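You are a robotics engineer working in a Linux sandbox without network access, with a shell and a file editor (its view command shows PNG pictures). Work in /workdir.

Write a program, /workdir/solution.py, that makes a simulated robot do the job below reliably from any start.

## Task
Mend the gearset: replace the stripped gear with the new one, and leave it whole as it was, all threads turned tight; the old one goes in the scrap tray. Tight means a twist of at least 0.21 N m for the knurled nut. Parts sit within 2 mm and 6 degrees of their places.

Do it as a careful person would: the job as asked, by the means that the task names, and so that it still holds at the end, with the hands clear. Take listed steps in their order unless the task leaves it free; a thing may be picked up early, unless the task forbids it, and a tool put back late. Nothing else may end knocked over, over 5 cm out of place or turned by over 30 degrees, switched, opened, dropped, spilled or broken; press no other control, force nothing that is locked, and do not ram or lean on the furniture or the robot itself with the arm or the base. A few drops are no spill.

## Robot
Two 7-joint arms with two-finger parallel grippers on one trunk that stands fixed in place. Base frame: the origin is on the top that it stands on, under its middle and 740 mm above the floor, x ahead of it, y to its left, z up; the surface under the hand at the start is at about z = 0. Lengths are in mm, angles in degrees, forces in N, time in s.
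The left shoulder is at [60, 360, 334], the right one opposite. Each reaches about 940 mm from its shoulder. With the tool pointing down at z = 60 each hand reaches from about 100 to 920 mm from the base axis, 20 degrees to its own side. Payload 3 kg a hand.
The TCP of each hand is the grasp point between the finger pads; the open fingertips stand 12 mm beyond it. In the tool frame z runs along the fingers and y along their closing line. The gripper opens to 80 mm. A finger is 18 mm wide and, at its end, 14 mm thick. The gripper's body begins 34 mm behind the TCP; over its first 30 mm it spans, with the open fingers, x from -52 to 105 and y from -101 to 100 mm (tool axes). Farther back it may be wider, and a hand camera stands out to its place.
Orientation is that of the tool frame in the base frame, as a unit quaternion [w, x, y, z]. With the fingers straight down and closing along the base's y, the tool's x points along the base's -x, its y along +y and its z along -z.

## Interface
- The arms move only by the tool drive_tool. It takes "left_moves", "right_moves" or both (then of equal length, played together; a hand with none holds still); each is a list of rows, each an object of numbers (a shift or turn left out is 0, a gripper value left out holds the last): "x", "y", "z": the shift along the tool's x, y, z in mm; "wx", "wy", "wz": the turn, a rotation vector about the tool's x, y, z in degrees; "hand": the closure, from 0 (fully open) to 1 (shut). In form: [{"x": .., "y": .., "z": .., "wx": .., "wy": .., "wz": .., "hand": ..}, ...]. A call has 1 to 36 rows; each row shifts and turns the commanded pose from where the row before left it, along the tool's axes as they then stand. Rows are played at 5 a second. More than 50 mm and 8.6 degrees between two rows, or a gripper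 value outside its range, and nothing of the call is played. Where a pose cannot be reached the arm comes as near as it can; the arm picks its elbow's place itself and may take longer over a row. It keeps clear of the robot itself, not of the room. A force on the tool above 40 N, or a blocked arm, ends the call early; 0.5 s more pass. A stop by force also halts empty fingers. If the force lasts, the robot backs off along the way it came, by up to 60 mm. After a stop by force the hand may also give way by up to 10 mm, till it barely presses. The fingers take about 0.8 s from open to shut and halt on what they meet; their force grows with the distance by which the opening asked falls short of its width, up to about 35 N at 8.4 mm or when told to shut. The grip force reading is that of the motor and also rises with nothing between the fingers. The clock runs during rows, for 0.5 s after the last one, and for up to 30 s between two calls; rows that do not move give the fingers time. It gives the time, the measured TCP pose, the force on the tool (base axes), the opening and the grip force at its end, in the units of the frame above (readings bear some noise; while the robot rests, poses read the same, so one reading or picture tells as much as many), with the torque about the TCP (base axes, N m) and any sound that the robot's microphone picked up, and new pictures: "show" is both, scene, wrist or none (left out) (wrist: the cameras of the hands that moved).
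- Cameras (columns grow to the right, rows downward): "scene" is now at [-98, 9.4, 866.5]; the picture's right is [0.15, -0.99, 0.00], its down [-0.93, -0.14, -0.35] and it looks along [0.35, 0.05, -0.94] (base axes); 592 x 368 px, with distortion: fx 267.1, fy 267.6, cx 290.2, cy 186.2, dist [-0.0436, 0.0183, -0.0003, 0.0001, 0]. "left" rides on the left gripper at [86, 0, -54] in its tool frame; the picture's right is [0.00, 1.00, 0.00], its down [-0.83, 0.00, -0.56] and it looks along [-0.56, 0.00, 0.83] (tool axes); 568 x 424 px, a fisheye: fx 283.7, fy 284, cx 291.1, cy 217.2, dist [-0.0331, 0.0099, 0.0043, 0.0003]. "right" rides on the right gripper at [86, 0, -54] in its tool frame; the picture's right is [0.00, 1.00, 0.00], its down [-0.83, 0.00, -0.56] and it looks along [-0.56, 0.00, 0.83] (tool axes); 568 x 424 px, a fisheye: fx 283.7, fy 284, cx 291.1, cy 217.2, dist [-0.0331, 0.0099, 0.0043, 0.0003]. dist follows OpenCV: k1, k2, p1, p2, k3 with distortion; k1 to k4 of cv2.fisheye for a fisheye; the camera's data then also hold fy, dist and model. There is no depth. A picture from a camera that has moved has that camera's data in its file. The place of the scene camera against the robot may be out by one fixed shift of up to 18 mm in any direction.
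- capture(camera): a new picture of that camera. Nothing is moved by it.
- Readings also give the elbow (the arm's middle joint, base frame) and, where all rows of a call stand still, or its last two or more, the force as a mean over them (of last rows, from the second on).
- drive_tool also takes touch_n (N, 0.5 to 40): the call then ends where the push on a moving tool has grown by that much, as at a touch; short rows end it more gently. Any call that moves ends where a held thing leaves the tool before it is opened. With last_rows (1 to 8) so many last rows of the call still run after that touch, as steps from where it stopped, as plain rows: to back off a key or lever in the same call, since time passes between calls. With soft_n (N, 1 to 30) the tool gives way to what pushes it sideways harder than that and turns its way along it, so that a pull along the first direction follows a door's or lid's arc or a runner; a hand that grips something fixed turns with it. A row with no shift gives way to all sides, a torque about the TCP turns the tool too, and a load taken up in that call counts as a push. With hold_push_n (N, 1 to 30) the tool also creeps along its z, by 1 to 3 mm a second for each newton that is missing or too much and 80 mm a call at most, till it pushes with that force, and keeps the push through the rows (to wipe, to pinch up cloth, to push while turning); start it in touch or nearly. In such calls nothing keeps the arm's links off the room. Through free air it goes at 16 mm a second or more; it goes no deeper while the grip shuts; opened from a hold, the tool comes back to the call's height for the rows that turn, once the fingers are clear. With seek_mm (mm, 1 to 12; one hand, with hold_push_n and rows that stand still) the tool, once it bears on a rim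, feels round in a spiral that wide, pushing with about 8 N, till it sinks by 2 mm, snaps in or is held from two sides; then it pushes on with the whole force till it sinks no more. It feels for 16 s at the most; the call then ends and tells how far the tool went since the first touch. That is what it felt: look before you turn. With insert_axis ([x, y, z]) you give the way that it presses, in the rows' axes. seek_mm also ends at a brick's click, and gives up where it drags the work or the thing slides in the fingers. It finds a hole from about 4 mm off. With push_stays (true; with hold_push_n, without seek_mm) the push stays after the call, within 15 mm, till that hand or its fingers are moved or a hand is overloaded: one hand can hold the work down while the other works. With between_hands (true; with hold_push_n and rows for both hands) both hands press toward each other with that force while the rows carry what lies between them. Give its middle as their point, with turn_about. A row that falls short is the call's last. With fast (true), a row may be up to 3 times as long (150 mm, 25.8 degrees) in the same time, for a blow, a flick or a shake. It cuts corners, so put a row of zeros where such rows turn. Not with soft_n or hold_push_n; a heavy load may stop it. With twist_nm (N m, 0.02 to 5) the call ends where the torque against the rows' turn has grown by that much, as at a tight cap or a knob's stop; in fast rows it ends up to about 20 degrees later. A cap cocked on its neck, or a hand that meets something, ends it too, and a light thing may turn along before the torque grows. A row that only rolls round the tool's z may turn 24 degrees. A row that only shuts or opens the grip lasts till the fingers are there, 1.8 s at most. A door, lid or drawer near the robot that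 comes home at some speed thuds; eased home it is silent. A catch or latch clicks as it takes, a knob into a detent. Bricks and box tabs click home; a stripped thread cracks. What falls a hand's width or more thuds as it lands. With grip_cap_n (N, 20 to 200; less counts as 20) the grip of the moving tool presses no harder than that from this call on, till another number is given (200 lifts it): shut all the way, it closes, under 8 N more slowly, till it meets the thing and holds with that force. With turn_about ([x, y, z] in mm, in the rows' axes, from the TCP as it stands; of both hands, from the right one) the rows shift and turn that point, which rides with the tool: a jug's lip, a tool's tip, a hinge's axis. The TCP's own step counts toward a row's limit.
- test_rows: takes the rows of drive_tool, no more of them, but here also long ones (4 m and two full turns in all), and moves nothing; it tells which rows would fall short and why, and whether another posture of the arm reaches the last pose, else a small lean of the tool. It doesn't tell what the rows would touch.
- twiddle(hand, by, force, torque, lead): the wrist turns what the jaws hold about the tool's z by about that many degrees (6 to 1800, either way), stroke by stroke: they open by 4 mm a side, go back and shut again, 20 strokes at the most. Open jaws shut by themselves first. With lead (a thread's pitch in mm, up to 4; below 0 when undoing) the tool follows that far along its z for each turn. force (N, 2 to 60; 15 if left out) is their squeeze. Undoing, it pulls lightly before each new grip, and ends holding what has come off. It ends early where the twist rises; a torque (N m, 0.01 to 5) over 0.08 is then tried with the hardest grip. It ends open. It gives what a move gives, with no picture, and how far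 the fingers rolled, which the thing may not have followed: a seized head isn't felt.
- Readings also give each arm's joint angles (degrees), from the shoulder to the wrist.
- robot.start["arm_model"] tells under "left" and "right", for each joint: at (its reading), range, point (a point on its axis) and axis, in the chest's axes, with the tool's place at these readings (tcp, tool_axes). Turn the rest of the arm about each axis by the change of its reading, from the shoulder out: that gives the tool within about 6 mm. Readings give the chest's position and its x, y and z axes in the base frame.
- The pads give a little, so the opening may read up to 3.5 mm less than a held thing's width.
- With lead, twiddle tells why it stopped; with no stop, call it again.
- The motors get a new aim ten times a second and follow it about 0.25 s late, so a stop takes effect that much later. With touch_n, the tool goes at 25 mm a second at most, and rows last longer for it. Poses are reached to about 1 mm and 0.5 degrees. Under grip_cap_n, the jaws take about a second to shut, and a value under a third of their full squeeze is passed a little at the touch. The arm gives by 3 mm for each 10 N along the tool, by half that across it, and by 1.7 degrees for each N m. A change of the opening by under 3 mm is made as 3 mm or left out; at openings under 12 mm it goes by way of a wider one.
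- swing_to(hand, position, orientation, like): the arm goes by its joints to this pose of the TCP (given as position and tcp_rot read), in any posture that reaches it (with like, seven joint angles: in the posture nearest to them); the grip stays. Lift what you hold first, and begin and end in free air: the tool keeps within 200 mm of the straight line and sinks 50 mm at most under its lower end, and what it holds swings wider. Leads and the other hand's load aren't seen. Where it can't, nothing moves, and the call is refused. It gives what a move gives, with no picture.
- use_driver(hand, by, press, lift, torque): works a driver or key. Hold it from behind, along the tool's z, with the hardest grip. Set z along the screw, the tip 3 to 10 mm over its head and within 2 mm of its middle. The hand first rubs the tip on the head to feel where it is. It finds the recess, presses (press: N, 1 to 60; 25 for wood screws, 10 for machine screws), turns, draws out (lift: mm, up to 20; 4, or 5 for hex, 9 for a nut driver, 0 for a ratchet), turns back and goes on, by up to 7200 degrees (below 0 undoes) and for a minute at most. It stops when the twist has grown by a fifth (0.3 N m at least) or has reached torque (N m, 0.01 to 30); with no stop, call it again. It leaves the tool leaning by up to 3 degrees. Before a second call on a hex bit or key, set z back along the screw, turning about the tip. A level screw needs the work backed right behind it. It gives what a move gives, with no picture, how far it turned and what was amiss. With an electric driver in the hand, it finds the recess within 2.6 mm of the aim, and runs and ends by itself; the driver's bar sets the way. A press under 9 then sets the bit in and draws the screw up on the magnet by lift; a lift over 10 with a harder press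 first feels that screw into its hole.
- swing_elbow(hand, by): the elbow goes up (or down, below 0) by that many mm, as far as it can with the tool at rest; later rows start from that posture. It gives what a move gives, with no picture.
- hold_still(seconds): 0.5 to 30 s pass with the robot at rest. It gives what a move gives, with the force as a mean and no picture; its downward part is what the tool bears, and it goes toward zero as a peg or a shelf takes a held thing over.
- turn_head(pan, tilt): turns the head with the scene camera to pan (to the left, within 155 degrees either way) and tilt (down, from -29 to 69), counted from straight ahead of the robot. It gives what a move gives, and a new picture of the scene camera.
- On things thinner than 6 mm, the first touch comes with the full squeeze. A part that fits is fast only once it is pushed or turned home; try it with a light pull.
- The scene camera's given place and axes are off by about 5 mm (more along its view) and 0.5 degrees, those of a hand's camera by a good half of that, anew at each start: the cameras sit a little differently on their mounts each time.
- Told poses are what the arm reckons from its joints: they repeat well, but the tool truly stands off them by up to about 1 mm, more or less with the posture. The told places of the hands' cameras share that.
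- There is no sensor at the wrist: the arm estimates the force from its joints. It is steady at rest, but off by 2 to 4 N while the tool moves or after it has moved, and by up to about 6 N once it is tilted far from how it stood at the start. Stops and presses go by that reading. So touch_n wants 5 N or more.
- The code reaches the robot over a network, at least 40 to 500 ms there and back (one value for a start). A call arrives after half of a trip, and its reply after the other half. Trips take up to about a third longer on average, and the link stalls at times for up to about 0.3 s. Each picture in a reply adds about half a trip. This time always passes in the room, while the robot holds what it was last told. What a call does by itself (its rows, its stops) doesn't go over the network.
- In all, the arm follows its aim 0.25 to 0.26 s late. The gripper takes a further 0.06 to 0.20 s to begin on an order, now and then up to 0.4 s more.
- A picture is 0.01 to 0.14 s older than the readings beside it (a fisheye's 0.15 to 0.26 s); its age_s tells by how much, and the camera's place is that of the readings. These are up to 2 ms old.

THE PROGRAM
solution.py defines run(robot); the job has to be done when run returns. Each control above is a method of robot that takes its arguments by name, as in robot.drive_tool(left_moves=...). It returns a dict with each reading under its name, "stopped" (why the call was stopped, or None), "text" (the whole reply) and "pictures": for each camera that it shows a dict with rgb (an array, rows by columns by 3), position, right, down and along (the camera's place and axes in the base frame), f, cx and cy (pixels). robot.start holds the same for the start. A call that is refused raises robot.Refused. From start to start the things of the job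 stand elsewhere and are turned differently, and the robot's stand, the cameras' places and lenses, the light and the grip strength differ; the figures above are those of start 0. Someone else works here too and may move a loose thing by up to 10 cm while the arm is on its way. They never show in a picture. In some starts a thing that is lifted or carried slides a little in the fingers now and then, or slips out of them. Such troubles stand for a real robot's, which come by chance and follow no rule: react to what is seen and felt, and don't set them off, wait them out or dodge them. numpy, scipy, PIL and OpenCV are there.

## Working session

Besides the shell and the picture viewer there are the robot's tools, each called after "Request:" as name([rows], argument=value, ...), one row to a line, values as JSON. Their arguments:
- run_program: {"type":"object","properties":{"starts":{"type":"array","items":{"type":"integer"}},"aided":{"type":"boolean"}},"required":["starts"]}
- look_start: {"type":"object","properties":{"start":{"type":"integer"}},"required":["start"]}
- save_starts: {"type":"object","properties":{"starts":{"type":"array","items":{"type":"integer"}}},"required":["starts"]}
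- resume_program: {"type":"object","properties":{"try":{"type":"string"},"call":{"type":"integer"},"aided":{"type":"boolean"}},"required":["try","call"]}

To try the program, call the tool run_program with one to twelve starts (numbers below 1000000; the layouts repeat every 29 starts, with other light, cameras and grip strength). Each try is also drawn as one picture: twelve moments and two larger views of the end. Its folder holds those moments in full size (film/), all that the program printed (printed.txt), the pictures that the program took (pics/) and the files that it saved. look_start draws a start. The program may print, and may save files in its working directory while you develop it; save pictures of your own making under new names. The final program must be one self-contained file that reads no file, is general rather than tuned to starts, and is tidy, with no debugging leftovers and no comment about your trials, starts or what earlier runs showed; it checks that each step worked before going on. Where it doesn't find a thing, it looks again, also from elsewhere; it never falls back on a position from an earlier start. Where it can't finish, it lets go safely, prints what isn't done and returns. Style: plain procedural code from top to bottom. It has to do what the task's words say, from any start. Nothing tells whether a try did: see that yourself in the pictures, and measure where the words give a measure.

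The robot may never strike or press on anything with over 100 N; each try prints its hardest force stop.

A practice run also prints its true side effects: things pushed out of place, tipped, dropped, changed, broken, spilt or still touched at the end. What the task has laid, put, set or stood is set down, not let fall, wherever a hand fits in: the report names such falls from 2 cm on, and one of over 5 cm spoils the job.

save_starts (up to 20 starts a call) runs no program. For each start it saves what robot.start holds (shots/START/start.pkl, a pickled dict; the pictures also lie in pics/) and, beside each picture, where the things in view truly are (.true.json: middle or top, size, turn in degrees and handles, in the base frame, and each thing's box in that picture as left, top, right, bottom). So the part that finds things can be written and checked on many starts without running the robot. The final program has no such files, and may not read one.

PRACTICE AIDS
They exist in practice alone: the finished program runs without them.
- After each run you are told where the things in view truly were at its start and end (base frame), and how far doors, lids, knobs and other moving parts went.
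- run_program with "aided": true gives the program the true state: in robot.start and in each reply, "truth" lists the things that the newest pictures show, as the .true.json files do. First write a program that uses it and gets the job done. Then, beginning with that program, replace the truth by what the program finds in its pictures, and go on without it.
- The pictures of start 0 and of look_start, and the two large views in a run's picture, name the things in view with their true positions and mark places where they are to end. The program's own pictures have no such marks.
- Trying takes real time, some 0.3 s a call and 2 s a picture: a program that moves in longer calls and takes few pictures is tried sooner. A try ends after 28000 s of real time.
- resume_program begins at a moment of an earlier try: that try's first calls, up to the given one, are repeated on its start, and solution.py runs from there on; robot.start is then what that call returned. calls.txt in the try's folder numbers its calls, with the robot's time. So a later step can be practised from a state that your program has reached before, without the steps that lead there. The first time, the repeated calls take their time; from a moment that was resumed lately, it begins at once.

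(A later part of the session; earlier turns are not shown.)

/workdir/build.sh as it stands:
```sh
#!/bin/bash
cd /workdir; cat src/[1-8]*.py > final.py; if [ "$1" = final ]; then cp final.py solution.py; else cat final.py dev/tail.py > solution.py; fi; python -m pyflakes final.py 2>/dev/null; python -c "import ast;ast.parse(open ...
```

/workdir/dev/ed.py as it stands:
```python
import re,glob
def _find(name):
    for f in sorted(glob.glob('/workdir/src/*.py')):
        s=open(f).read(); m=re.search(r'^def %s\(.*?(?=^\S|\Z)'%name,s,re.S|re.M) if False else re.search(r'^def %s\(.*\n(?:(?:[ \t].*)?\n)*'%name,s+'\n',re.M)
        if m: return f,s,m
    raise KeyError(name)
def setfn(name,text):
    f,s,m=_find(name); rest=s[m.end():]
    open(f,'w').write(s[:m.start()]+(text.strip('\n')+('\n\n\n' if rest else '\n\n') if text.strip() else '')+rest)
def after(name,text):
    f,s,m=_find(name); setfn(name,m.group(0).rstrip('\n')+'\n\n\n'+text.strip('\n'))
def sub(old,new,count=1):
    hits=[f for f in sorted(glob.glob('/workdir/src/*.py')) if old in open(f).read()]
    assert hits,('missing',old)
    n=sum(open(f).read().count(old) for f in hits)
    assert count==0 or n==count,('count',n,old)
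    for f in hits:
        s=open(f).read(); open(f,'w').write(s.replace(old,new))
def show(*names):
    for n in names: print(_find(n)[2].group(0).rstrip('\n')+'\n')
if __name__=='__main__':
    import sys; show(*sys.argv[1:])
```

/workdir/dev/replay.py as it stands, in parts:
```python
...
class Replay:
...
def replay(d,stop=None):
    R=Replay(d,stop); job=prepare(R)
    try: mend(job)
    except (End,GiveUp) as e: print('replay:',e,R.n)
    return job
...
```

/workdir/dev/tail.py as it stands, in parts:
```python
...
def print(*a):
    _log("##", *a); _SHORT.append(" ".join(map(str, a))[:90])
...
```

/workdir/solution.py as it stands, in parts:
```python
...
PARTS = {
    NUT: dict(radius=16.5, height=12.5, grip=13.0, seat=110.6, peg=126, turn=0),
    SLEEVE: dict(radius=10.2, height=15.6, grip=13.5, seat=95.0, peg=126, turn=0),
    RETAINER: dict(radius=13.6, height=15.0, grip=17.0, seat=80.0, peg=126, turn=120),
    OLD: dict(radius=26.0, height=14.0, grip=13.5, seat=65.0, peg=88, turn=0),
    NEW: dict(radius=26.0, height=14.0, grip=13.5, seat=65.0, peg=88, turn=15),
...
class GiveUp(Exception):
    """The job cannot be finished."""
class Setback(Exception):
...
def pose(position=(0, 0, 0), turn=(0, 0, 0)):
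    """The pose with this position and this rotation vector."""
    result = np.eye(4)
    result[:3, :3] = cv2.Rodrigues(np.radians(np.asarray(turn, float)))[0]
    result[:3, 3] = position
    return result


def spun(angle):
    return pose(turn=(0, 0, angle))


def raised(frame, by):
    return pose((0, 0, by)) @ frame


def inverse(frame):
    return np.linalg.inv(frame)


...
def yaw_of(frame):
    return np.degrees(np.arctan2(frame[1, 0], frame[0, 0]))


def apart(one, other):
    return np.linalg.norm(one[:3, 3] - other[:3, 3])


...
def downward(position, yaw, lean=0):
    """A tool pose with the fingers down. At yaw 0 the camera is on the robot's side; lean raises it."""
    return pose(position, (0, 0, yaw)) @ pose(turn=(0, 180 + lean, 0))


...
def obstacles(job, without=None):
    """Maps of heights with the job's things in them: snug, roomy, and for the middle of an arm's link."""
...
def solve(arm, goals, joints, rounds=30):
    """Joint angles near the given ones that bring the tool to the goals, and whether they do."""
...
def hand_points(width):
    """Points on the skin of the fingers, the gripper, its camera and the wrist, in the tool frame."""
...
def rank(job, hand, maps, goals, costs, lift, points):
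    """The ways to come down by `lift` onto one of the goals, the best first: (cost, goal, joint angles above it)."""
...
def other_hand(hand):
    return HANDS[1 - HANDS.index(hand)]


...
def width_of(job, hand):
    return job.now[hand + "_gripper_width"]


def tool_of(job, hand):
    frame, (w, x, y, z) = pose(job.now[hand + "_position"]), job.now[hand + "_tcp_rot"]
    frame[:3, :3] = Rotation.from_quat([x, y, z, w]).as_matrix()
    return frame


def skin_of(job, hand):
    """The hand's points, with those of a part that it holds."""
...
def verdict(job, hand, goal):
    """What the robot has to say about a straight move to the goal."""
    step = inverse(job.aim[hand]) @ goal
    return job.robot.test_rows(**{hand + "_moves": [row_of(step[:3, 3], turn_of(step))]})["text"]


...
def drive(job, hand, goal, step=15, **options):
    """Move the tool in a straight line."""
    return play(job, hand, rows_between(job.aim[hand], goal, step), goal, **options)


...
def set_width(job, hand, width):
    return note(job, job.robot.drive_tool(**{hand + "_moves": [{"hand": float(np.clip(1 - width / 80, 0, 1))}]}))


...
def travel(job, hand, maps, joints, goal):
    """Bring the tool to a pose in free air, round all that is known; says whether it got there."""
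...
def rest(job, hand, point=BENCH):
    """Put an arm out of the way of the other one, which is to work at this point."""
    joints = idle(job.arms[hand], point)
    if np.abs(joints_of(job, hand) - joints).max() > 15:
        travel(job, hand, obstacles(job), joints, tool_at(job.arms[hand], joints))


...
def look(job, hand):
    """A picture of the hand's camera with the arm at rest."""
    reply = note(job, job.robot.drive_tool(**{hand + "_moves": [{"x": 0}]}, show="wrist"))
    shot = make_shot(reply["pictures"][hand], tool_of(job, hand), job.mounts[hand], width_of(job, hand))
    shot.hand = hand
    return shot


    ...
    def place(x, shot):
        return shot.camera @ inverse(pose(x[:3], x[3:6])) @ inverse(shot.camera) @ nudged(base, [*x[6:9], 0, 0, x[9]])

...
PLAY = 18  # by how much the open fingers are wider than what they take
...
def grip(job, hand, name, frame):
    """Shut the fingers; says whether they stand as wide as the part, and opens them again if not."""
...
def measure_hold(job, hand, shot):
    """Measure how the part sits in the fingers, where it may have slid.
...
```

```bash
cd /workdir && python - <<'E'
exec(open('dev/ed.py').read().split("if __name__")[0])
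after('rank','''
def distinct(ways, by, most):
    """The first ranked ways whose postures differ by this many degrees."""
    kept = []
    for way in ways:
        if len(kept) < most and all((np.abs(way[2] - other[2]) > (*6 * [by], 40)).any() for other in kept):
            kept.append(way)
    return kept
''')
setfn('hover','''
def hover(job, hand, maps, ways, lift):
    """Go to `lift` over the best of the ranked goals that the robot can come down onto, and give that goal."""
    failures = 0
    for _, goal, joints in distinct(ways, 8, 80):
        rest(job, other_hand(hand), goal[:3, 3])
        if failures and "no clear posture reaches" in verdict(job, hand, goal):
            continue
        if travel(job, hand, maps, joints, raised(goal, lift)) and "fall short" not in verdict(job, hand, goal):
            return goal
        failures += 1
        if failures == 12:
            break
    return None
''')
setfn('turn_over','''
def meetings(job, maps, giver):
    """Ways for the two hands to face each other with the held part between them, the best first.

    Each is the giver's way, the taker's way and the taker's grasp in the frame of the part.
    """
    name, frame = job.held[giver]
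    toward = 90 if giver == "left" else -90
    places = [pose((x, y, z), (0, 0, heading)) @ pose(turn=(toward, 0, 0)) @ spun(turn)
              for x in (220, 280, 340, 400) for y in (-60, 0, 60) for z in (220, 280, 340, 400)
              for heading in (-25, 0, 25) for turn in range(0, 360, 45)]
    offers = rank(job, giver, maps, places, [0.1 * place[2, 3] for place in places], 0, skin_of(job, giver))
    crosswise = [frame @ downward((0, 0, PARTS[name]["grip"] + 1), yaw_of(inverse(frame)) + turn) for turn in (90, -90)]
    pairs = [(offer, way, inverse(offer[1] @ frame) @ way[1]) for offer in distinct(offers, 15, 60)
             for way in rank(job, other_hand(giver), maps, offer[1] @ crosswise, (0, 0), 0, hand_points(60))[:1]]
    return sorted(pairs, key=lambda pair: pair[0][0] + pair[1][0])


def turn_over(job, giver):
    """Pass a part that is held upside-down to the other hand, which takes it from the far side."""
    taker, name, maps = other_hand(giver), job.held[giver][0], obstacles(job)
    set_width(job, taker, 2 * PARTS[name]["radius"] + PLAY)
    for (_, offer, offer_joints), (_, goal, joints), grasp in meetings(job, maps, giver):
        rest(job, taker)
        back = goal @ pose((0, 0, -90))
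        joints = solve(job.arms[taker], back[None], joints[None])[0][0]
        if travel(job, giver, maps, offer_joints, offer) and travel(job, taker, maps, joints, back):
            if "fall short" not in verdict(job, taker, goal):
                break
    else:
        raise GiveUp(f"the hands cannot meet to turn the {name} over")
    measure_hold(job, giver, look(job, giver))
    part = tool_of(job, giver) @ job.held[giver][1]
    goal = part @ grasp
    drive(job, taker, goal @ pose((0, 0, -30)))
    drive(job, taker, goal, 4, touch_n=8)
    passed = apart(job.aim[taker], goal) < 5 and grip(job, taker, name, pose())
    if passed:
        del job.held[giver]
        job.held[taker] = name, inverse(tool_of(job, taker)) @ part
        set_width(job, giver, width_of(job, giver) + PLAY)
    free = giver if passed else taker
    drive(job, free, job.aim[free] @ pose((0, 0, -90)))
    rest(job, free)
''')
E
./build.sh
cat > dev/st.py <<'E'
# state of a recorded run at a call, under the code that made it: python dev/st.py RUN CALL -> dev/states/RUN_CALL.pkl
exec(open('/workdir/dev/replay.py').read())
import os
d,n=sys.argv[1],int(sys.argv[2]); os.makedirs('/workdir/dev/states',exist_ok=True)
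src=open(f'/workdir/runs/{d}/solution.py').read(); old={}; exec(src.split('# ======== development only')[0],old)
if '_SALT' in src:
    old.update(_log=lambda *a:None,_SHORT=[],_r=lambda *a:0); exec('_SALT'+src.split('\n_SALT',1)[1],old)
R=Replay(d,n); job=old['prepare'](R)
try: old['mend'](job)
except End as e: print(d,e,R.n)
pickle.dump({k:v for k,v in vars(job).items() if k not in('robot','steps')},open(f'/workdir/dev/states/{d}_{n}.pkl','wb'))
E
for s in 67 73 75; do grep -B3 -m1 "no hand gets" runs/024_start$s/log.txt | cut -c1-90; done; grep -E "^[0-9]+ .*show" runs/024_start84/log.txt | cut -c1-50 | sed -n '15,45p' | tr '\n' ';'
```

```text
1946 final.py
   > best_fit retainer m=0.59 [244.9, -40.2, 80.0] yaw 0.1 tilt 0.6 true ([236.0, -40.0, 8
   > rank left 224->0 
   > rank right 224->0 
## Setback: no hand gets at the sleeve
   > best_fit retainer m=0.61 [244.4, 59.8, 79.9] yaw -0.1 tilt 0.5 true ([236.0, 60.0, 87
   > rank left 196->0 
   > rank right 196->0 
## Setback: no hand gets at the sleeve
   > inspect stripped gear at [-36.0, 80.0, 0.0] True [-25.5, 77.1, -4.5] yaw 0.7 tilt 3.3
   > rank left 336->0 
   > rank right 336->0 
## Setback: no hand gets at the stripped gear
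47 drive l t=162 p=[244.7, -139.6, 154.6] w=51.1 F;142 drive l t=350 p=[198.4, -18.9, 113.4] w=79.8 F;146 drive l t=359 p=[168.7, -45.4, 113.0] w=79.8 F;152 drive l t=391 p=[264.3, -85.3, 109.3] w=79.8 F;157 drive l t=400 p=[276.3, -47.8, 109.1] w=79.8 F;159 drive l t=427 p=[290.5, 170.2, 399.7] w=79.8 F;161 drive l t=431 p=[469.7, 169.9, 400.3] w=79.8 F;163 drive l t=438 p=[529.8, 130.4, 399.8] w=79.8 F;165 drive l t=445 p=[470.2, 360.2, 399.9] w=79.8 F;168 drive r t=453 p=[290.1, -169.7, 399.7] w=80.0 ;170 drive r t=457 p=[470.3, -170.3, 400.1] w=80.0 ;172 drive r t=465 p=[530.1, -129.7, 399.8] w=80.0 ;174 drive r t=472 p=[469.7, -360.0, 399.5] w=80.0 ;179 drive l t=488 p=[110.7, -25.1, 213.1] w=79.8 F;184 drive l t=499 p=[57.6, -86.9, 112.5] w=79.8 F=;189 drive l t=528 p=[186.0, -93.0, 177.7] w=79.8 F;193 drive l t=536 p=[224.8, -84.8, 178.0] w=79.8 F;197 drive l t=566 p=[259.1, -115.7, 173.4] w=79.8 ;201 drive l t=575 p=[221.0, -124.1, 173.2] w=79.8 ;205 drive l t=602 p=[264.0, -61.9, 134.8] w=79.8 F;209 drive l t=610 p=[302.1, -53.0, 134.5] w=79.8 F;214 drive l t=643 p=[317.0, -191.2, 113.7] w=79.8 ;218 drive l t=651 p=[304.5, -228.8, 113.4] w=79.8 ;225 drive l t=696 p=[255.1, 629.6, 112.3] w=79.8 F;229 drive l t=704 p=[269.2, 584.9, 112.0] w=79.8 F;233 drive l t=731 p=[333.2, 656.2, 122.7] w=79.8 F;238 drive l t=743 p=[358.4, 606.8, 123.0] w=79.8 F;245 drive l t=776 p=[693.1, 413.6, 213.1] w=79.8 F;249 drive l t=781 p=[693.1, 413.6, 213.1] w=79.8 F;252 drive l t=806 p=[379.8, 130.1, 399.6] w=79.8 F;254 drive l t=811 p=[329.8, 450.0, 399.8] w=79.8 F;
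```

```bash
cd /workdir && ls && wc -l src/*.py && cat build.sh && cat dev/drops.py && cat dev/bd.sh
```

```text
build.sh
dev
final.py
pics
runs
shots
solution.py
src
start0
  110 src/10_base.py
  117 src/20_shapes.py
  192 src/30_fit.py
  242 src/40_find.py
  316 src/50_plan.py
  187 src/60_move.py
  177 src/70_survey.py
  605 src/80_job.py
 1946 total
#!/bin/bash
cd /workdir; cat src/[1-8]*.py > final.py; if [ "$1" = final ]; then cp final.py solution.py; else cat final.py dev/tail.py > solution.py; fi; python -m pyflakes final.py 2>/dev/null; python -c "import ast;ast.parse(open('solution.py').read())"; wc -l final.py


# ======== development only: drop what is carried, to practise the recovery
_swing = swing; _D = {"n": 0}
def swing(job, hand, joints, goal):
    if "rng" not in _D:
        _D["rng"] = np.random.default_rng(int(job.robot.start["pictures"]["left"]["rgb"].astype(np.int64).sum()) + _SALT)
        _D["at"] = set(_D["rng"].choice(10, _DROPS, replace=False).tolist())
    if hand in job.held and job.held[hand][1][2, 2] < 0:
        _D["n"] += 1
        if _D["n"] - 1 in _D["at"]:
            f = _D["rng"].uniform(0.0, 0.9); j0 = joints_of(job, hand); arm = job.arms[hand]
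            mid = j0 + f * (joints - j0); _swing(job, hand, mid, tool_at(arm, mid))
            far = max(1.0, apart(job.aim[hand], goal)); nxt = tool_at(arm, mid + (joints - mid) * min(1, 90 / far))
            rows = rows_between(job.aim[hand], nxt, 30); rows[0]["hand"] = float(1 - (width_of(job, hand) + 8) / 80)
            _log("## DROP", job.held[hand][0], _r(job.aim[hand][:3, 3], 0)); _SHORT.append("DROP " + job.held[hand][0])
            job.robot.drive_tool(**{hand + "_moves": rows + [{"x": 0}] * 2})
            note(job, job.robot.drive_tool(**{hand + "_moves": [{"hand": 1.0}]}))
    return _swing(job, hand, joints, goal)

_closing = closing_lines
def closing_lines(name, frame):
    lines = _closing(name, frame)
    if on_its_side(frame) and name not in _D:
        rough = [line for line in lines if abs(line[0] @ frame[:3, 2]) > 0.25 + 0.3 * (_SALT % 3) and line[2]]
        return rough
    return lines
_grip = grip
def grip(job, hand, name, frame):
    ok = _grip(job, hand, name, frame)
    if on_its_side(frame):
        _log("## SIDE GRIP", name, name not in _D, ok, width_of(job, hand), round(abs(tool_of(job, hand)[:3, 1] @ frame[:3, 2]), 2)); _D[name] = 1
    return ok
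#!/bin/bash
cd /workdir; ./build.sh; (echo "_SALT, _DROPS = $1, $2"; cat dev/drops.py) >> solution.py
sed -i 's/_bi.print(" | ".join(_SHORT)\[-700:\]/_bi.print("|".join(s.replace("Setback: ","").replace("the ","").replace(" from fingers","") for s in _SHORT if "slipped" not in s)[-330:]/' solution.py
```

```bash
cd /workdir && cat src/80_job.py
```

```text
# ---------------------------------------------------------------- taking and laying down

LEANS = (0, -10, -18, 10, 20, 30, 40)
PLAY = 18  # by how much the open fingers are wider than what they take


def by_an_arm(name, frame):
    """An upside-down retainer is gripped between the end of an arm and the far side of its hub."""
    return name == RETAINER and frame[2, 2] < 0


def span_of(name, frame):
    return 58.0 if by_an_arm(name, frame) else 2 * PARTS[name]["radius"]


def closing_lines(name, frame):
    """The lines along which the fingers may close on a part: (direction, middle, what speaks against it).

    A part on its side can be taken from any direction, if only to lay it in a more open place.
    """
    centre = middle(name, frame)
    if by_an_arm(name, frame):
        arms = [(frame @ spun(turn))[:3, 0] for turn in (60, 180, 300)]
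        return [(sense * arm, centre + 15.5 * arm, 0) for arm in arms for sense in (1, -1)]
    lines = [((frame @ spun(turn))[:3, 1], centre, 0) for turn in np.arange(7.5 * (name == NEW), 360, 15)]
    return lines + [(spun(turn)[:3, 1], centre, 150) for turn in range(0, 360, 15) if on_its_side(frame)]


def grasps(name, frame, leans):
    """The tool poses that take a part across its middle, and what speaks against each."""
    part, goals, costs = PARTS[name], [], []
    fingers = hand_points(span_of(name, frame) + PLAY)
    axis = frame[:3, 2] * np.sign(frame[2, 2])
    over = np.array([0, 0, 1.0]) if on_its_side(frame) else axis
    for across, centre, cost in closing_lines(name, frame):
        if abs(across[2]) > 0.55:
            continue
        level = pose()
        level[:3, 1], level[:3, 2] = across, (across * across[2] - (0, 0, 1)) / np.sqrt(1 - across[2] ** 2)
        level[:3, 0] = np.cross(across, level[:3, 2])
        square = np.degrees(np.arctan2(-axis @ level[:3, 0], -axis @ level[:3, 2]))
        for lean in ([square] if abs(square) < 45 else []) + [lean for lean in leans if abs(lean - square) > 4]:
            goal = pose(centre + over * (part["grip"] - part["height"] / 2)) @ level @ pose(turn=(0, lean, 0))
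            sunk = 0.2 - carried(goal, fingers)[:, 2].min()
            for up in np.maximum((0, 2.5), min(sunk, 5)):
                goals.append(raised(goal, up))
                costs.append(cost + 8 * up + 40 * abs(across[2]) + (lean != square) * (45 + 0.5 * abs(lean - square)))
    return goals, costs


def lift_for(job, name):
    """How far over its place a part is clear of what is round it."""
    on_top = np.linalg.norm((job.poses[name] - job.poses[MOTOR])[:2, 3]) < 70
    return max(25, 148 - middle(name, job.poses[name])[2]) if on_top else 60


def free_pulls(maps, skin):
    """The level shifts by which a part with these points gets clear and pushes nothing, the best first."""
    room = sum((CELL * ndimage.distance_transform_edt(maps.snug < height)).clip(0, enough)
               for height, enough in ((10, 60), (40, 110)))
    pulls = np.vstack([ring(length, 0, 24)[:, :3] for length in (20, 45, 70)])
    swept = skin + np.linspace(0, pulls, 8)[:, :, None]
    contacts = (heights_at(maps.snug, swept) > skin[:, 2] + 3).sum(2)
    pulls = pulls[(np.diff(contacts, axis=0) <= 0).all(0) & (contacts[-1] == 0)]
    return pulls[np.argsort(-heights_at(room, skin.mean(0) + pulls))]


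def drag(job, name):
    """Press the shut fingertips on a part that no hand can grip, and draw it to a more open place."""
    maps, points, frame = obstacles(job, name), hand_points(0), job.poses[name]
    skin = carried(frame, SHAPES[name].edges[:, :3])
    top = np.array([*middle(name, frame)[:2], skin[:, 2].max()])
    goals = np.array([downward(top + (0, 0, 11), yaw, lean) for yaw in range(0, 360, 15) for lean in LEANS])
    for pull in free_pulls(maps, skin):
        clear = np.min([clearance(maps.snug, pose(step) @ goals, points) for step in np.linspace(0, pull, 8)], 0) > 0
        for hand in HANDS if clear.any() else ():
            set_width(job, hand, 0)
            ways = rank(job, hand, maps, goals[clear], np.zeros(clear.sum()), 60, points)
            goal = hover(job, hand, obstacles(job), ways, 60)
            if goal is not None:
                if drive(job, hand, raised(goal, 14), 8, touch_n=10):
                    drive(job, hand, raised(goal, -10), 2, touch_n=6)
                    drive(job, hand, pose(pull) @ job.aim[hand], 4, touch_n=20)
                rise(job, hand, goal[2, 3] + 60)
                job.poses[name] = pose(pull) @ frame
                return


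def approach(job, name, hands):
    """Bring an open hand down round a part, looking first; `hands` tells what speaks against each hand."""
    for _ in range(3):
        planned, lift, leans = job.poses[name], lift_for(job, name), () if is_on_peg(job, name) else LEANS
        maps, width = obstacles(job, name), span_of(name, planned) + PLAY
        goals, costs = grasps(name, planned, leans)
        ways = {hand: rank(job, hand, maps, goals, np.add(costs, hands[hand]), lift, hand_points(width))
                for hand in hands}
        for hand in sorted((hand for hand in hands if ways[hand]), key=lambda hand: ways[hand][0][0]):
            set_width(job, hand, width)
            goal = hover(job, hand, obstacles(job), ways[hand], lift)
            if goal is not None:
                break
        else:
            if not is_on_peg(job, name):
                drag(job, name)
            lose(job, name, job.poses[name])
            raise Setback(f"no hand gets at the {name}")
        observe(job, name, look(job, hand))
        shift = middle(name, job.poses[name]) - middle(name, planned)
        if np.linalg.norm(shift) < 10 and planned[:3, 2] @ job.poses[name][:3, 2] > 0.9:
            goal = min(grasps(name, job.poses[name], leans)[0],
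                       key=lambda other: askew(other, goal) + apart(other, pose(shift) @ goal))
            drive(job, hand, raised(goal, lift))
            drive(job, hand, raised(goal, 25), touch_n=15)
            if drive(job, hand, goal, 5, touch_n=10) or apart(job.aim[hand], goal) < 2.5:
                return hand
            back_off(job, hand, goal, lift)
            lose(job, name, job.poses[name])
            raise Setback(f"the hand met something on its way down to the {name}")
    raise Setback(f"the {name} does not stay in its place")


def grip(job, hand, name, frame):
    """Shut the fingers; says whether they stand as wide as the part, and opens them again if not."""
    span = span_of(name, frame)
    least, most = (PARTS[name]["height"], span + 5) if on_its_side(frame) else (span - 4.5 * (name == OLD), span)
    set_width(job, hand, 0)
    if least - 4.5 < width_of(job, hand) < most + 2.5:
        return True
    set_width(job, hand, span + PLAY)
    return False


def hold(job, hand, name, frame):
    """Count the part at this pose as held; the fingers have drawn it to their middle."""
    held = inverse(tool_of(job, hand)) @ frame
    if not by_an_arm(name, frame):
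        held[1, 3] -= middle(name, held)[1]
    job.poses.pop(name, None)
    job.held[hand] = name, held


def take(job, name, hands):
    """Pick a part up and lift it clear; gives the hand."""
    hand = approach(job, name, hands)
    height = job.aim[hand][2, 3] + lift_for(job, name)
    if not grip(job, hand, name, job.poses[name]):
        rise(job, hand, height)
        lose(job, name, job.poses[name])
        raise Setback(f"the fingers did not close on the {name}")
    hold(job, hand, name, job.poses[name])
    if not rise(job, hand, height):
        release(job, hand, height)
        raise Setback(f"the {name} did not come free")
    return hand


def release(job, hand, height):
    """Let go and draw the hand up to this height."""
    name, frame = job.held.pop(hand)
    job.poses[name] = tool_of(job, hand) @ frame
    set_width(job, hand, width_of(job, hand) + PLAY)
    rise(job, hand, height)


def measure_hold(job, hand, shot):
    """Measure how the part sits in the fingers, where it may have slid.

    Its distance from the camera is unsure, so a small shift across the fingers is put down to that.
    """
    name, known = job.held[hand]
    starts = [nudged(known, (x, 0, z, 0, 0, 0)) for x, z in ((0, 0), (3, 0), (-3, 0), (0, 3), (0, -3), (0, 6), (0, 9))]
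    frames = [nudged(start, fit(SHAPES[name], [shot], lambda x, shot: shot.tool @ nudged(start, x),
                                (2, 1, 2, 0.1, 0.1, 3), (6, 4, 3, 2, 1.5, 1.5))) for start in starts]
    matches = [match_of(SHAPES[name], [shot], shot.tool @ frame) for frame in frames]
    frame = frames[np.argmax(matches)]
    sight = middle(name, frame) - job.mounts[hand][:3, 3]
    excess = (frame - known)[0, 3] / sight[0]
    if max(matches) > HELD_MATCH:
        job.held[hand] = name, pose(-excess * sight) @ frame if abs(excess) < 0.045 else frame


def held_solids(job, hand):
    name, frame = job.held[hand]
    return [moved_solid(tool_of(job, hand) @ frame, solid) for solid in SHAPES[name].solids]


def ways_down(job, hand, maps, places, costs, lift):
    """The ranked ways to lay the held part, as flat as can be, on one of these places."""
    name, frame = job.held[hand]
    goals, totals = [], []
    square = np.degrees(np.arctan(-frame[0, 2] / frame[2, 2]))
    for lean in [*LEANS, np.clip(-square, -18, 40)]:
        for yaw in range(0, 360, 15 if len(places) < 30 else 30):
            turn = downward((0, 0, 0), yaw, lean)
            lowest = np.vstack([carried(turn @ frame, SHAPES[name].edges[:, :3]), carried(turn, hand_points(0))])
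            frames = np.tile(turn, (len(places), 1, 1))
            frames[:, :3, 3] = places - (*middle(name, turn @ frame)[:2], lowest[:, 2].min() - 0.1)
            goals.append(frames)
            totals.append(costs + 2 * slant_of(turn @ frame) + 60 * (name in SIDED and (turn @ frame)[2, 2] < 0))
    points = hand_points(width_of(job, hand) + PLAY)
    return rank(job, hand, maps, np.vstack(goals), np.concatenate(totals), lift, points)


def set_down(job, hand, goal, lift, floor):
    """Lower the held part till it touches, let go and see how it lies; says False if it did not get down."""
    name = job.held[hand][0]
    if drive(job, hand, raised(goal, 14), 8, touch_n=10):
        drive(job, hand, raised(goal, -5), 2, touch_n=6)
    if job.aim[hand][2, 3] > goal[2, 3] + 12:
        back_off(job, hand, goal, lift)
        return False
    release(job, hand, goal[2, 3] + lift)
    job.poses[name] = laid_flat(name, job.poses[name], floor)
    observe(job, name, look(job, hand))
    return True


def behind_something(job, base, places):
    """For each place: whether an arm from this base would have to reach over something tall."""
    lines = base + np.linspace(0, 1, 60)[:, None, None] * (places - base)
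    return ((heights_at(job.room, lines) > 140) & (np.linalg.norm(lines - base, axis=2) > 180)).any(0)


def lay_on_bench(job, hand, next_hand):
    """Lay the held part on a free place close by, from where `next_hand` can take it."""
    maps, grid = obstacles(job), GRID[::8, ::8]
    gap = heights_at(CELL * ndimage.distance_transform_edt(maps.snug == 0), grid)
    room = heights_at(CELL * ndimage.distance_transform_edt(maps.snug < 40), grid)
    free = (gap > extent_of(SHAPES[job.held[hand][0]]) + 24) & (grid[..., 0] > 110)
    places = np.column_stack([grid[free], np.zeros(free.sum())])
    costs = 0.1 * np.linalg.norm(places[:, :2] - job.aim[hand][:2, 3], axis=1) + 0.3 * (110 - room[free]).clip(0)
    costs += 0.1 * np.linalg.norm(places - job.poses[MOTOR][:3, 3], axis=1)
    costs += 0.4 * (190 - np.linalg.norm(places, axis=1)).clip(0)
    if NEW in job.poses:
        costs += 0.4 * (120 - np.linalg.norm(places - job.poses[NEW][:3, 3], axis=1)).clip(0)
    for user in HANDS:
        base = job.arms[user].point[0, :2]
        span = np.linalg.norm(places[:, :2] - base, axis=1)
        if user in (hand, next_hand):
            costs += (3 if user == next_hand else 0.4) * (np.abs(span - 560) - 200).clip(0)
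            costs += 80 * behind_something(job, base, places[:, :2])
        else:
            costs += 0.4 * (290 - span).clip(0)
    best = np.argsort(costs)[:150]
    ways = ways_down(job, hand, maps, places[best], costs[best], 60) if len(best) else []
    if not ways:
        raise GiveUp("there is no free place on the bench")
    goal = hover(job, hand, maps, ways, 60)
    if goal is None:
        shun(job, ways[0][1], 30)
        raise Setback("the hand does not get to the free place")
    if not set_down(job, hand, goal, 60, 0):
        shun(job, goal, 55, 30)
        raise Setback("something is in the way at the free place")


def meetings(job, maps, giver):
    """Ways for the two hands to face each other with the held part between them, the best first.

    Each is the giver's way, the taker's way and the taker's grasp in the frame of the part.
    """
    name, frame = job.held[giver]
    toward = 90 if giver == "left" else -90
    places = [pose((x, y, z), (0, 0, heading)) @ pose(turn=(toward, 0, 0)) @ spun(turn)
              for x in (220, 280, 340, 400) for y in (-60, 0, 60) for z in (220, 280, 340, 400)
              for heading in (-25, 0, 25) for turn in range(0, 360, 45)]
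    offers = rank(job, giver, maps, places, [0.1 * place[2, 3] for place in places], 0, skin_of(job, giver))
    crosswise = [frame @ downward((0, 0, PARTS[name]["grip"] + 1), yaw_of(inverse(frame)) + turn) for turn in (90, -90)]
    pairs = [(offer, way, inverse(offer[1] @ frame) @ way[1]) for offer in distinct(offers, 15, 60)
             for way in rank(job, other_hand(giver), maps, offer[1] @ crosswise, (0, 0), 0, hand_points(60))[:1]]
    return sorted(pairs, key=lambda pair: pair[0][0] + pair[1][0])


def turn_over(job, giver):
    """Pass a part that is held upside-down to the other hand, which takes it from the far side."""
    taker, name, maps = other_hand(giver), job.held[giver][0], obstacles(job)
    set_width(job, taker, 2 * PARTS[name]["radius"] + PLAY)
    for (_, offer, offer_joints), (_, goal, joints), grasp in meetings(job, maps, giver):
        rest(job, taker)
        back = goal @ pose((0, 0, -90))
        joints = solve(job.arms[taker], back[None], joints[None])[0][0]
        if travel(job, giver, maps, offer_joints, offer) and travel(job, taker, maps, joints, back):
            if "fall short" not in verdict(job, taker, goal):
                break
    else:
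        raise GiveUp(f"the hands cannot meet to turn the {name} over")
    measure_hold(job, giver, look(job, giver))
    part = tool_of(job, giver) @ job.held[giver][1]
    goal = part @ grasp
    drive(job, taker, goal @ pose((0, 0, -30)))
    drive(job, taker, goal, 4, touch_n=8)
    passed = apart(job.aim[taker], goal) < 5 and grip(job, taker, name, pose())
    if passed:
        del job.held[giver]
        job.held[taker] = name, inverse(tool_of(job, taker)) @ part
        set_width(job, giver, width_of(job, giver) + PLAY)
    free = giver if passed else taker
    drive(job, free, job.aim[free] @ pose((0, 0, -90)))
    rest(job, free)


# ---------------------------------------------------------------- the scrap tray

def in_tray(job, name):
    if TRAY not in job.poses:
        return False
    x, y, z = middle(name, inverse(job.poses[TRAY]) @ job.poses[name])
    return abs(x) < 44 and abs(y) < 29 and z < 20


def lay_in_tray(job, hand):
    """Lay the held gear in the tray; says False if this hand cannot get there."""
    offsets = np.array([(x, y, 0) for x in (-15, 0, 15) for y in (-8, 0, 8)])
    for _ in range(3):
        maps, planned = obstacles(job), job.poses[TRAY]
        places = carried(levelled(planned), offsets) + (0, 0, TRAY_FLOOR)
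        ways = ways_down(job, hand, maps, places, 0.3 * np.abs(offsets).sum(1), 100)
        goal = hover(job, hand, maps, [way for way in ways if way[0] < 110], 100)
        if goal is None:
            break
        match, frame = best_fit(SHAPES[TRAY], [look(job, hand)], [planned], (3, 3, 1, 0.1, 0.1, 2),
                                solids_of(job, TRAY) + held_solids(job, hand))
        if match < TRAY_MATCH:
            lose(job, TRAY, planned)
            shun(job, planned, 170)
            break
        job.poses[TRAY] = frame
        goal = pose((*(frame - planned)[:2, 3], 0)) @ goal
        drive(job, hand, raised(goal, 50))
        if set_down(job, hand, goal, 100, TRAY_FLOOR):
            return True
    return False


def scrap(job, name):
    """One move of the stripped gear toward the tray."""
    if TRAY not in job.poses:
        search(job, TRAY)
    spans = {hand: np.linalg.norm(job.arms[hand].point[0, :2] - job.poses[TRAY][:2, 3]) for hand in HANDS}
    better = job.worker if spans[job.worker] > 270 else other_hand(job.worker)
    hand = take(job, name, either_hand(job, name, better))
    if not lay_in_tray(job, hand):
        job.failed.append((name, hand))
        lay_on_bench(job, hand, other_hand(hand))


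# ---------------------------------------------------------------- the nut

def roll(job, by, lead, step=20, **options):
    """Turn the working hand clockwise, as seen from above, and let it sink by `lead` for each turn."""
    count, sink = int(abs(by) / step) + 1, lead * by / 360
    goal = job.aim[job.worker] @ pose((0, 0, sink), (0, 0, by))
    return play(job, job.worker, [{"wz": by / count, "z": sink / count}] * count, goal, **options)


def free_roll(job, sense):
    """How far the working hand may turn, up to half a turn, clockwise (sense 1) or against it (-1)."""
    hand, turns = job.worker, sense * np.arange(10, 191, 10)
    wrist = joints_of(job, hand)[6] + roll_sense(job.arms[hand]) * turns
    low, high = job.arms[hand].limits[6]
    tools = np.array([job.aim[hand] @ spun(turn) for turn in turns])
    free = (clearance(job.room, tools, hand_points(60)) > 0) & (wrist > low + 15) & (wrist < high - 15)
    return sense * 10.0 * min(18, np.cumprod(free).sum())


def centre_on_nut(job, height):
    hand = job.worker
    drive(job, hand, downward((*job.poses[MOTOR][:2, 3], height), yaw_of(job.aim[hand]) + 180), 5)


def regrip_nut(job, sense, height):
    """Open, wind the hand back from a stroke in this sense, and shut it round the nut again at this height."""
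    hand = job.worker
    set_width(job, hand, 44)
    roll(job, free_roll(job, -sense), 0)
    centre_on_nut(job, height)
    if not grip(job, hand, NUT, pose()):
        rise(job, hand, 165)
        lose(job, NUT, job.poses[MOTOR])
        raise Setback("the fingers did not close on the nut")


def nut_is_loose(job):
    """Pull lightly at the nut; a loose one stays lifted."""
    hand = job.worker
    start, height = job.aim[hand], tool_of(job, hand)[2, 3]
    drive(job, hand, raised(start, 4), 1)
    if tool_of(job, hand)[2, 3] > height + 2.5:
        return True
    drive(job, hand, start, 1)
    return False


def undo_nut(job):
    """Turn the nut off its thread, stroke by stroke, and lift it clear."""
    hand = approach(job, NUT, {job.worker: 0})
    held = inverse(tool_of(job, hand)) @ job.poses[NUT]
    job.tight = False
    for _ in range(24):
        regrip_nut(job, -1, job.aim[hand][2, 3])
        roll(job, free_roll(job, -1), PITCH)
        if nut_is_loose(job):
            hold(job, hand, NUT, tool_of(job, hand) @ held)
            rise(job, hand, 155)
            return hand
    set_width(job, hand, 44)
    rise(job, hand, 165)
    raise Setback("the nut does not come off")


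def twiddle_nut(job):
    """Let the wrist turn the nut on; says whether it came up against the torque and stands a second try."""
    hand, height = job.worker, seat_of(job, NUT)[2, 3] + PARTS[NUT]["grip"] + 1
    set_width(job, hand, 44)
    centre_on_nut(job, height)
    reply = note(job, job.robot.twiddle(hand=hand, by=1800, lead=PITCH, force=30, torque=TORQUE))
    job.aim[hand] = tool_of(job, hand)
    if "rose to the torque" not in (reply["stopped"] or ""):
        return False
    regrip_nut(job, 1, height)
    roll(job, 24, 0, 2, twist_nm=0.85 * TORQUE)
    return "torque grew" in (job.now["stopped"] or "")


def tighten_nut(job):
    """Start the nut, which the hand stands round, on its thread and turn it down till it is tight."""
    hand = job.worker
    for _ in range(4):
        regrip_nut(job, 1, job.aim[hand][2, 3])
        roll(job, free_roll(job, 1), PITCH, 10, twist_nm=TORQUE)
    if nut_is_loose(job):
        hold(job, hand, NUT, pose((*job.aim[hand][:2, 3], job.aim[hand][2, 3] - PARTS[NUT]["grip"])))
        rise(job, hand, 155)
        raise Setback("the nut did not take to its thread")
    tight = any(twiddle_nut(job) for _ in range(6))
    set_width(job, hand, 50)
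    rise(job, hand, 158)
    observe(job, NUT, look(job, hand))
    job.tight = tight
    if not tight:
        raise Setback("the nut does not come tight")


# ---------------------------------------------------------------- taking apart and building up

def either_hand(job, name, better):
    """What speaks against each hand for a part: that it is not the better one, or has failed with it."""
    return {hand: 45 * (hand != better) + 150 * job.failed.count((name, hand)) for hand in HANDS}


def take_off(job, name):
    hand = undo_nut(job) if name == NUT and is_on_peg(job, NUT) else take(job, name, either_hand(job, name, job.worker))
    lay_on_bench(job, hand, job.worker)


def is_off(job, name):
    x, y, z = middle(name, inverse(job.poses[MOTOR]) @ job.poses[name])
    return z < 40 or np.hypot(x, y) > 80


def seat_turns(job, name):
    """The turns about its axis with which the part fits its seat."""
    return np.arange(0, 360, PARTS[name]["turn"] or 15) + (job.phase if name == NEW else 0)


def aim_at_seat(job, hand):
    """Look at the held part and its seat; gives the tool pose, near the present one, that seats it."""
    shot = look(job, hand)
    measure_hold(job, hand, shot)
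    name, frame = job.held[hand]
    register(job, shot, held_solids(job, hand))
    seat = pose(seat_of(job, name)[:3, 3], (0, 0, yaw_of(job.poses[MOTOR])))
    if name == NEW:
        job.phase = tooth_phase(shot, job.poses[MOTOR] @ sound_seats(job), held_solids(job, hand))
        frame = frame @ spun(tooth_phase(shot, [shot.tool @ frame]))
    turns = seat_turns(job, name) if PARTS[name]["turn"] else [yaw_of(inverse(seat) @ shot.tool @ frame)]
    return min((seat @ spun(turn) @ inverse(frame) for turn in turns), key=lambda goal: askew(shot.tool, goal))


def push(job, hand, rows, **options):
    """Press the held part straight down while the rows are played."""
    down = (-job.aim[hand][2, :3]).tolist()
    if "seek_mm" in options:
        options["insert_axis"] = down
    reply = job.robot.drive_tool(**{hand + "_moves": rows}, hold_push_n=10, **options)
    job.aim[hand] = tool_of(SimpleNamespace(now=reply), hand)
    note(job, reply)


def slide_home(job, hand, goal):
    """Lower the held part onto its peg, feeling for the bore and the turn; says whether it got down to the goal."""
    name = job.held[hand][0]
    drive(job, hand, raised(goal, -1), 2, touch_n=8)
    for _ in range(2):
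        if tool_of(job, hand)[2, 3] > goal[2, 3] + 1.5:
            push(job, hand, [{"x": 0}] * 3, seek_mm=3)
        if tool_of(job, hand)[2, 3] > goal[2, 3] + 1.5 and PARTS[name]["turn"]:
            push(job, hand, [{"wz": 0.8 * sense} for sense in [1] * 6 + [-1] * 12 + [1] * 6])
    return tool_of(job, hand)[2, 3] < goal[2, 3] + 2.5


def insert(job, hand):
    """Put the held part on its shaft or pin; says False if the hand still has it."""
    name, frame = job.held[hand]
    part, maps = PARTS[name], obstacles(job)
    lift, stop = 142 - part["seat"], THREAD if name == NUT else 0
    goals = [seat_of(job, name) @ spun(turn) @ inverse(frame) for turn in seat_turns(job, name)]
    points = np.minimum(hand_points(width_of(job, hand) + PLAY), (np.inf, np.inf, 10.7))  # the tips may come close
    ways = rank(job, hand, maps, goals, np.zeros(len(goals)), lift, points)
    if hover(job, hand, maps, [way for way in ways if hand == job.worker or way[0] < 50], lift) is None:
        return False
    goal = aim_at_seat(job, hand)
    drive(job, hand, raised(goal, lift))
    drive(job, hand, raised(goal, part["peg"] - part["seat"] + 4), 8, touch_n=10)
    if not slide_home(job, hand, raised(goal, stop)):
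        back_off(job, hand, goal, lift)
        return False
    if name == NUT:
        job.poses[NUT] = tool_of(job, hand) @ job.held.pop(hand)[1]
        tighten_nut(job)
    else:
        rise(job, hand, goal[2, 3] + 1)
        release(job, hand, goal[2, 3] + lift)
        job.poses[name] = seat_of(job, name)
        observe(job, name, look(job, hand))
    return True


def put_on(job, name):
    """One move of a part toward its seat."""
    if name == NUT and is_on_peg(job, NUT) and job.poses[NUT][2, 2] > 0:
        approach(job, NUT, {job.worker: 0})
        tighten_nut(job)
        return
    hand = take(job, name, either_hand(job, name, job.worker))
    facing = -job.held[hand][1][2, 2] if name in SIDED else abs(job.held[hand][1][2, 2])
    if facing < -0.7:
        turn_over(job, hand)
    elif facing < 0.99:
        shun(job, job.aim[hand], 30)
        lay_on_bench(job, hand, job.worker if name == NUT or (name, hand) in job.failed else hand)
    elif name == NUT and hand != job.worker or not insert(job, hand):
        job.failed += [(name, hand)] * (hand != job.worker)
        lay_on_bench(job, hand, job.worker)


def is_home(job, name):
    return is_seated(job, name) and (name != NUT or job.tight)


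def bring(job, name, arrived, move):
    """Repeat a move of a part, looking for it where need be, till it has arrived."""
    for _ in range(20):
        try:
            for hand in list(job.held):
                lay_on_bench(job, hand, job.worker)
            if name not in job.poses:
                search(job, name)
            if arrived(job, name):
                return
            move(job, name)
        except Setback as trouble:
            print("Setback:", trouble)
    raise GiveUp(f"the {name} could not be brought to its place")


def mend(job):
    job.steps = [("take off", name, is_off, take_off) for name in (NUT, SLEEVE, RETAINER)]
    job.steps += [("scrap", OLD, in_tray, scrap)]
    job.steps += [("put on", name, is_home, put_on) for name in (NEW, RETAINER, SLEEVE, NUT)]
    explore(job)
    while job.steps:
        bring(job, *job.steps[0][1:])
        del job.steps[0]


def let_go(job, hand):
    """Put down what the hand holds, at worst right below it, and draw the arm back."""
    troubles = (Setback, GiveUp, job.robot.Refused)
    for _ in range(2):
        with suppress(*troubles):
            if hand in job.held:
                lay_on_bench(job, hand, hand)
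    with suppress(*troubles):
        if hand in job.held:
            drive(job, hand, raised(job.aim[hand], -job.aim[hand][2, 3]), 3, touch_n=6)
            release(job, hand, 170)
    with suppress(*troubles):
        set_width(job, hand, min(80, width_of(job, hand) + PLAY))
        rise(job, hand, 170)
        if job.room is not None:
            rest(job, hand)


def run(robot):
    job = prepare(robot)
    try:
        mend(job)
        print("The gearset is mended.")
    except (GiveUp, Setback, robot.Refused) as trouble:
        print(f"Stopped, as {trouble}. Not done:", ", ".join(f"{verb} the {name}" for verb, name, _, _ in job.steps))
    finally:
        for hand in HANDS:
            let_go(job, hand)
```

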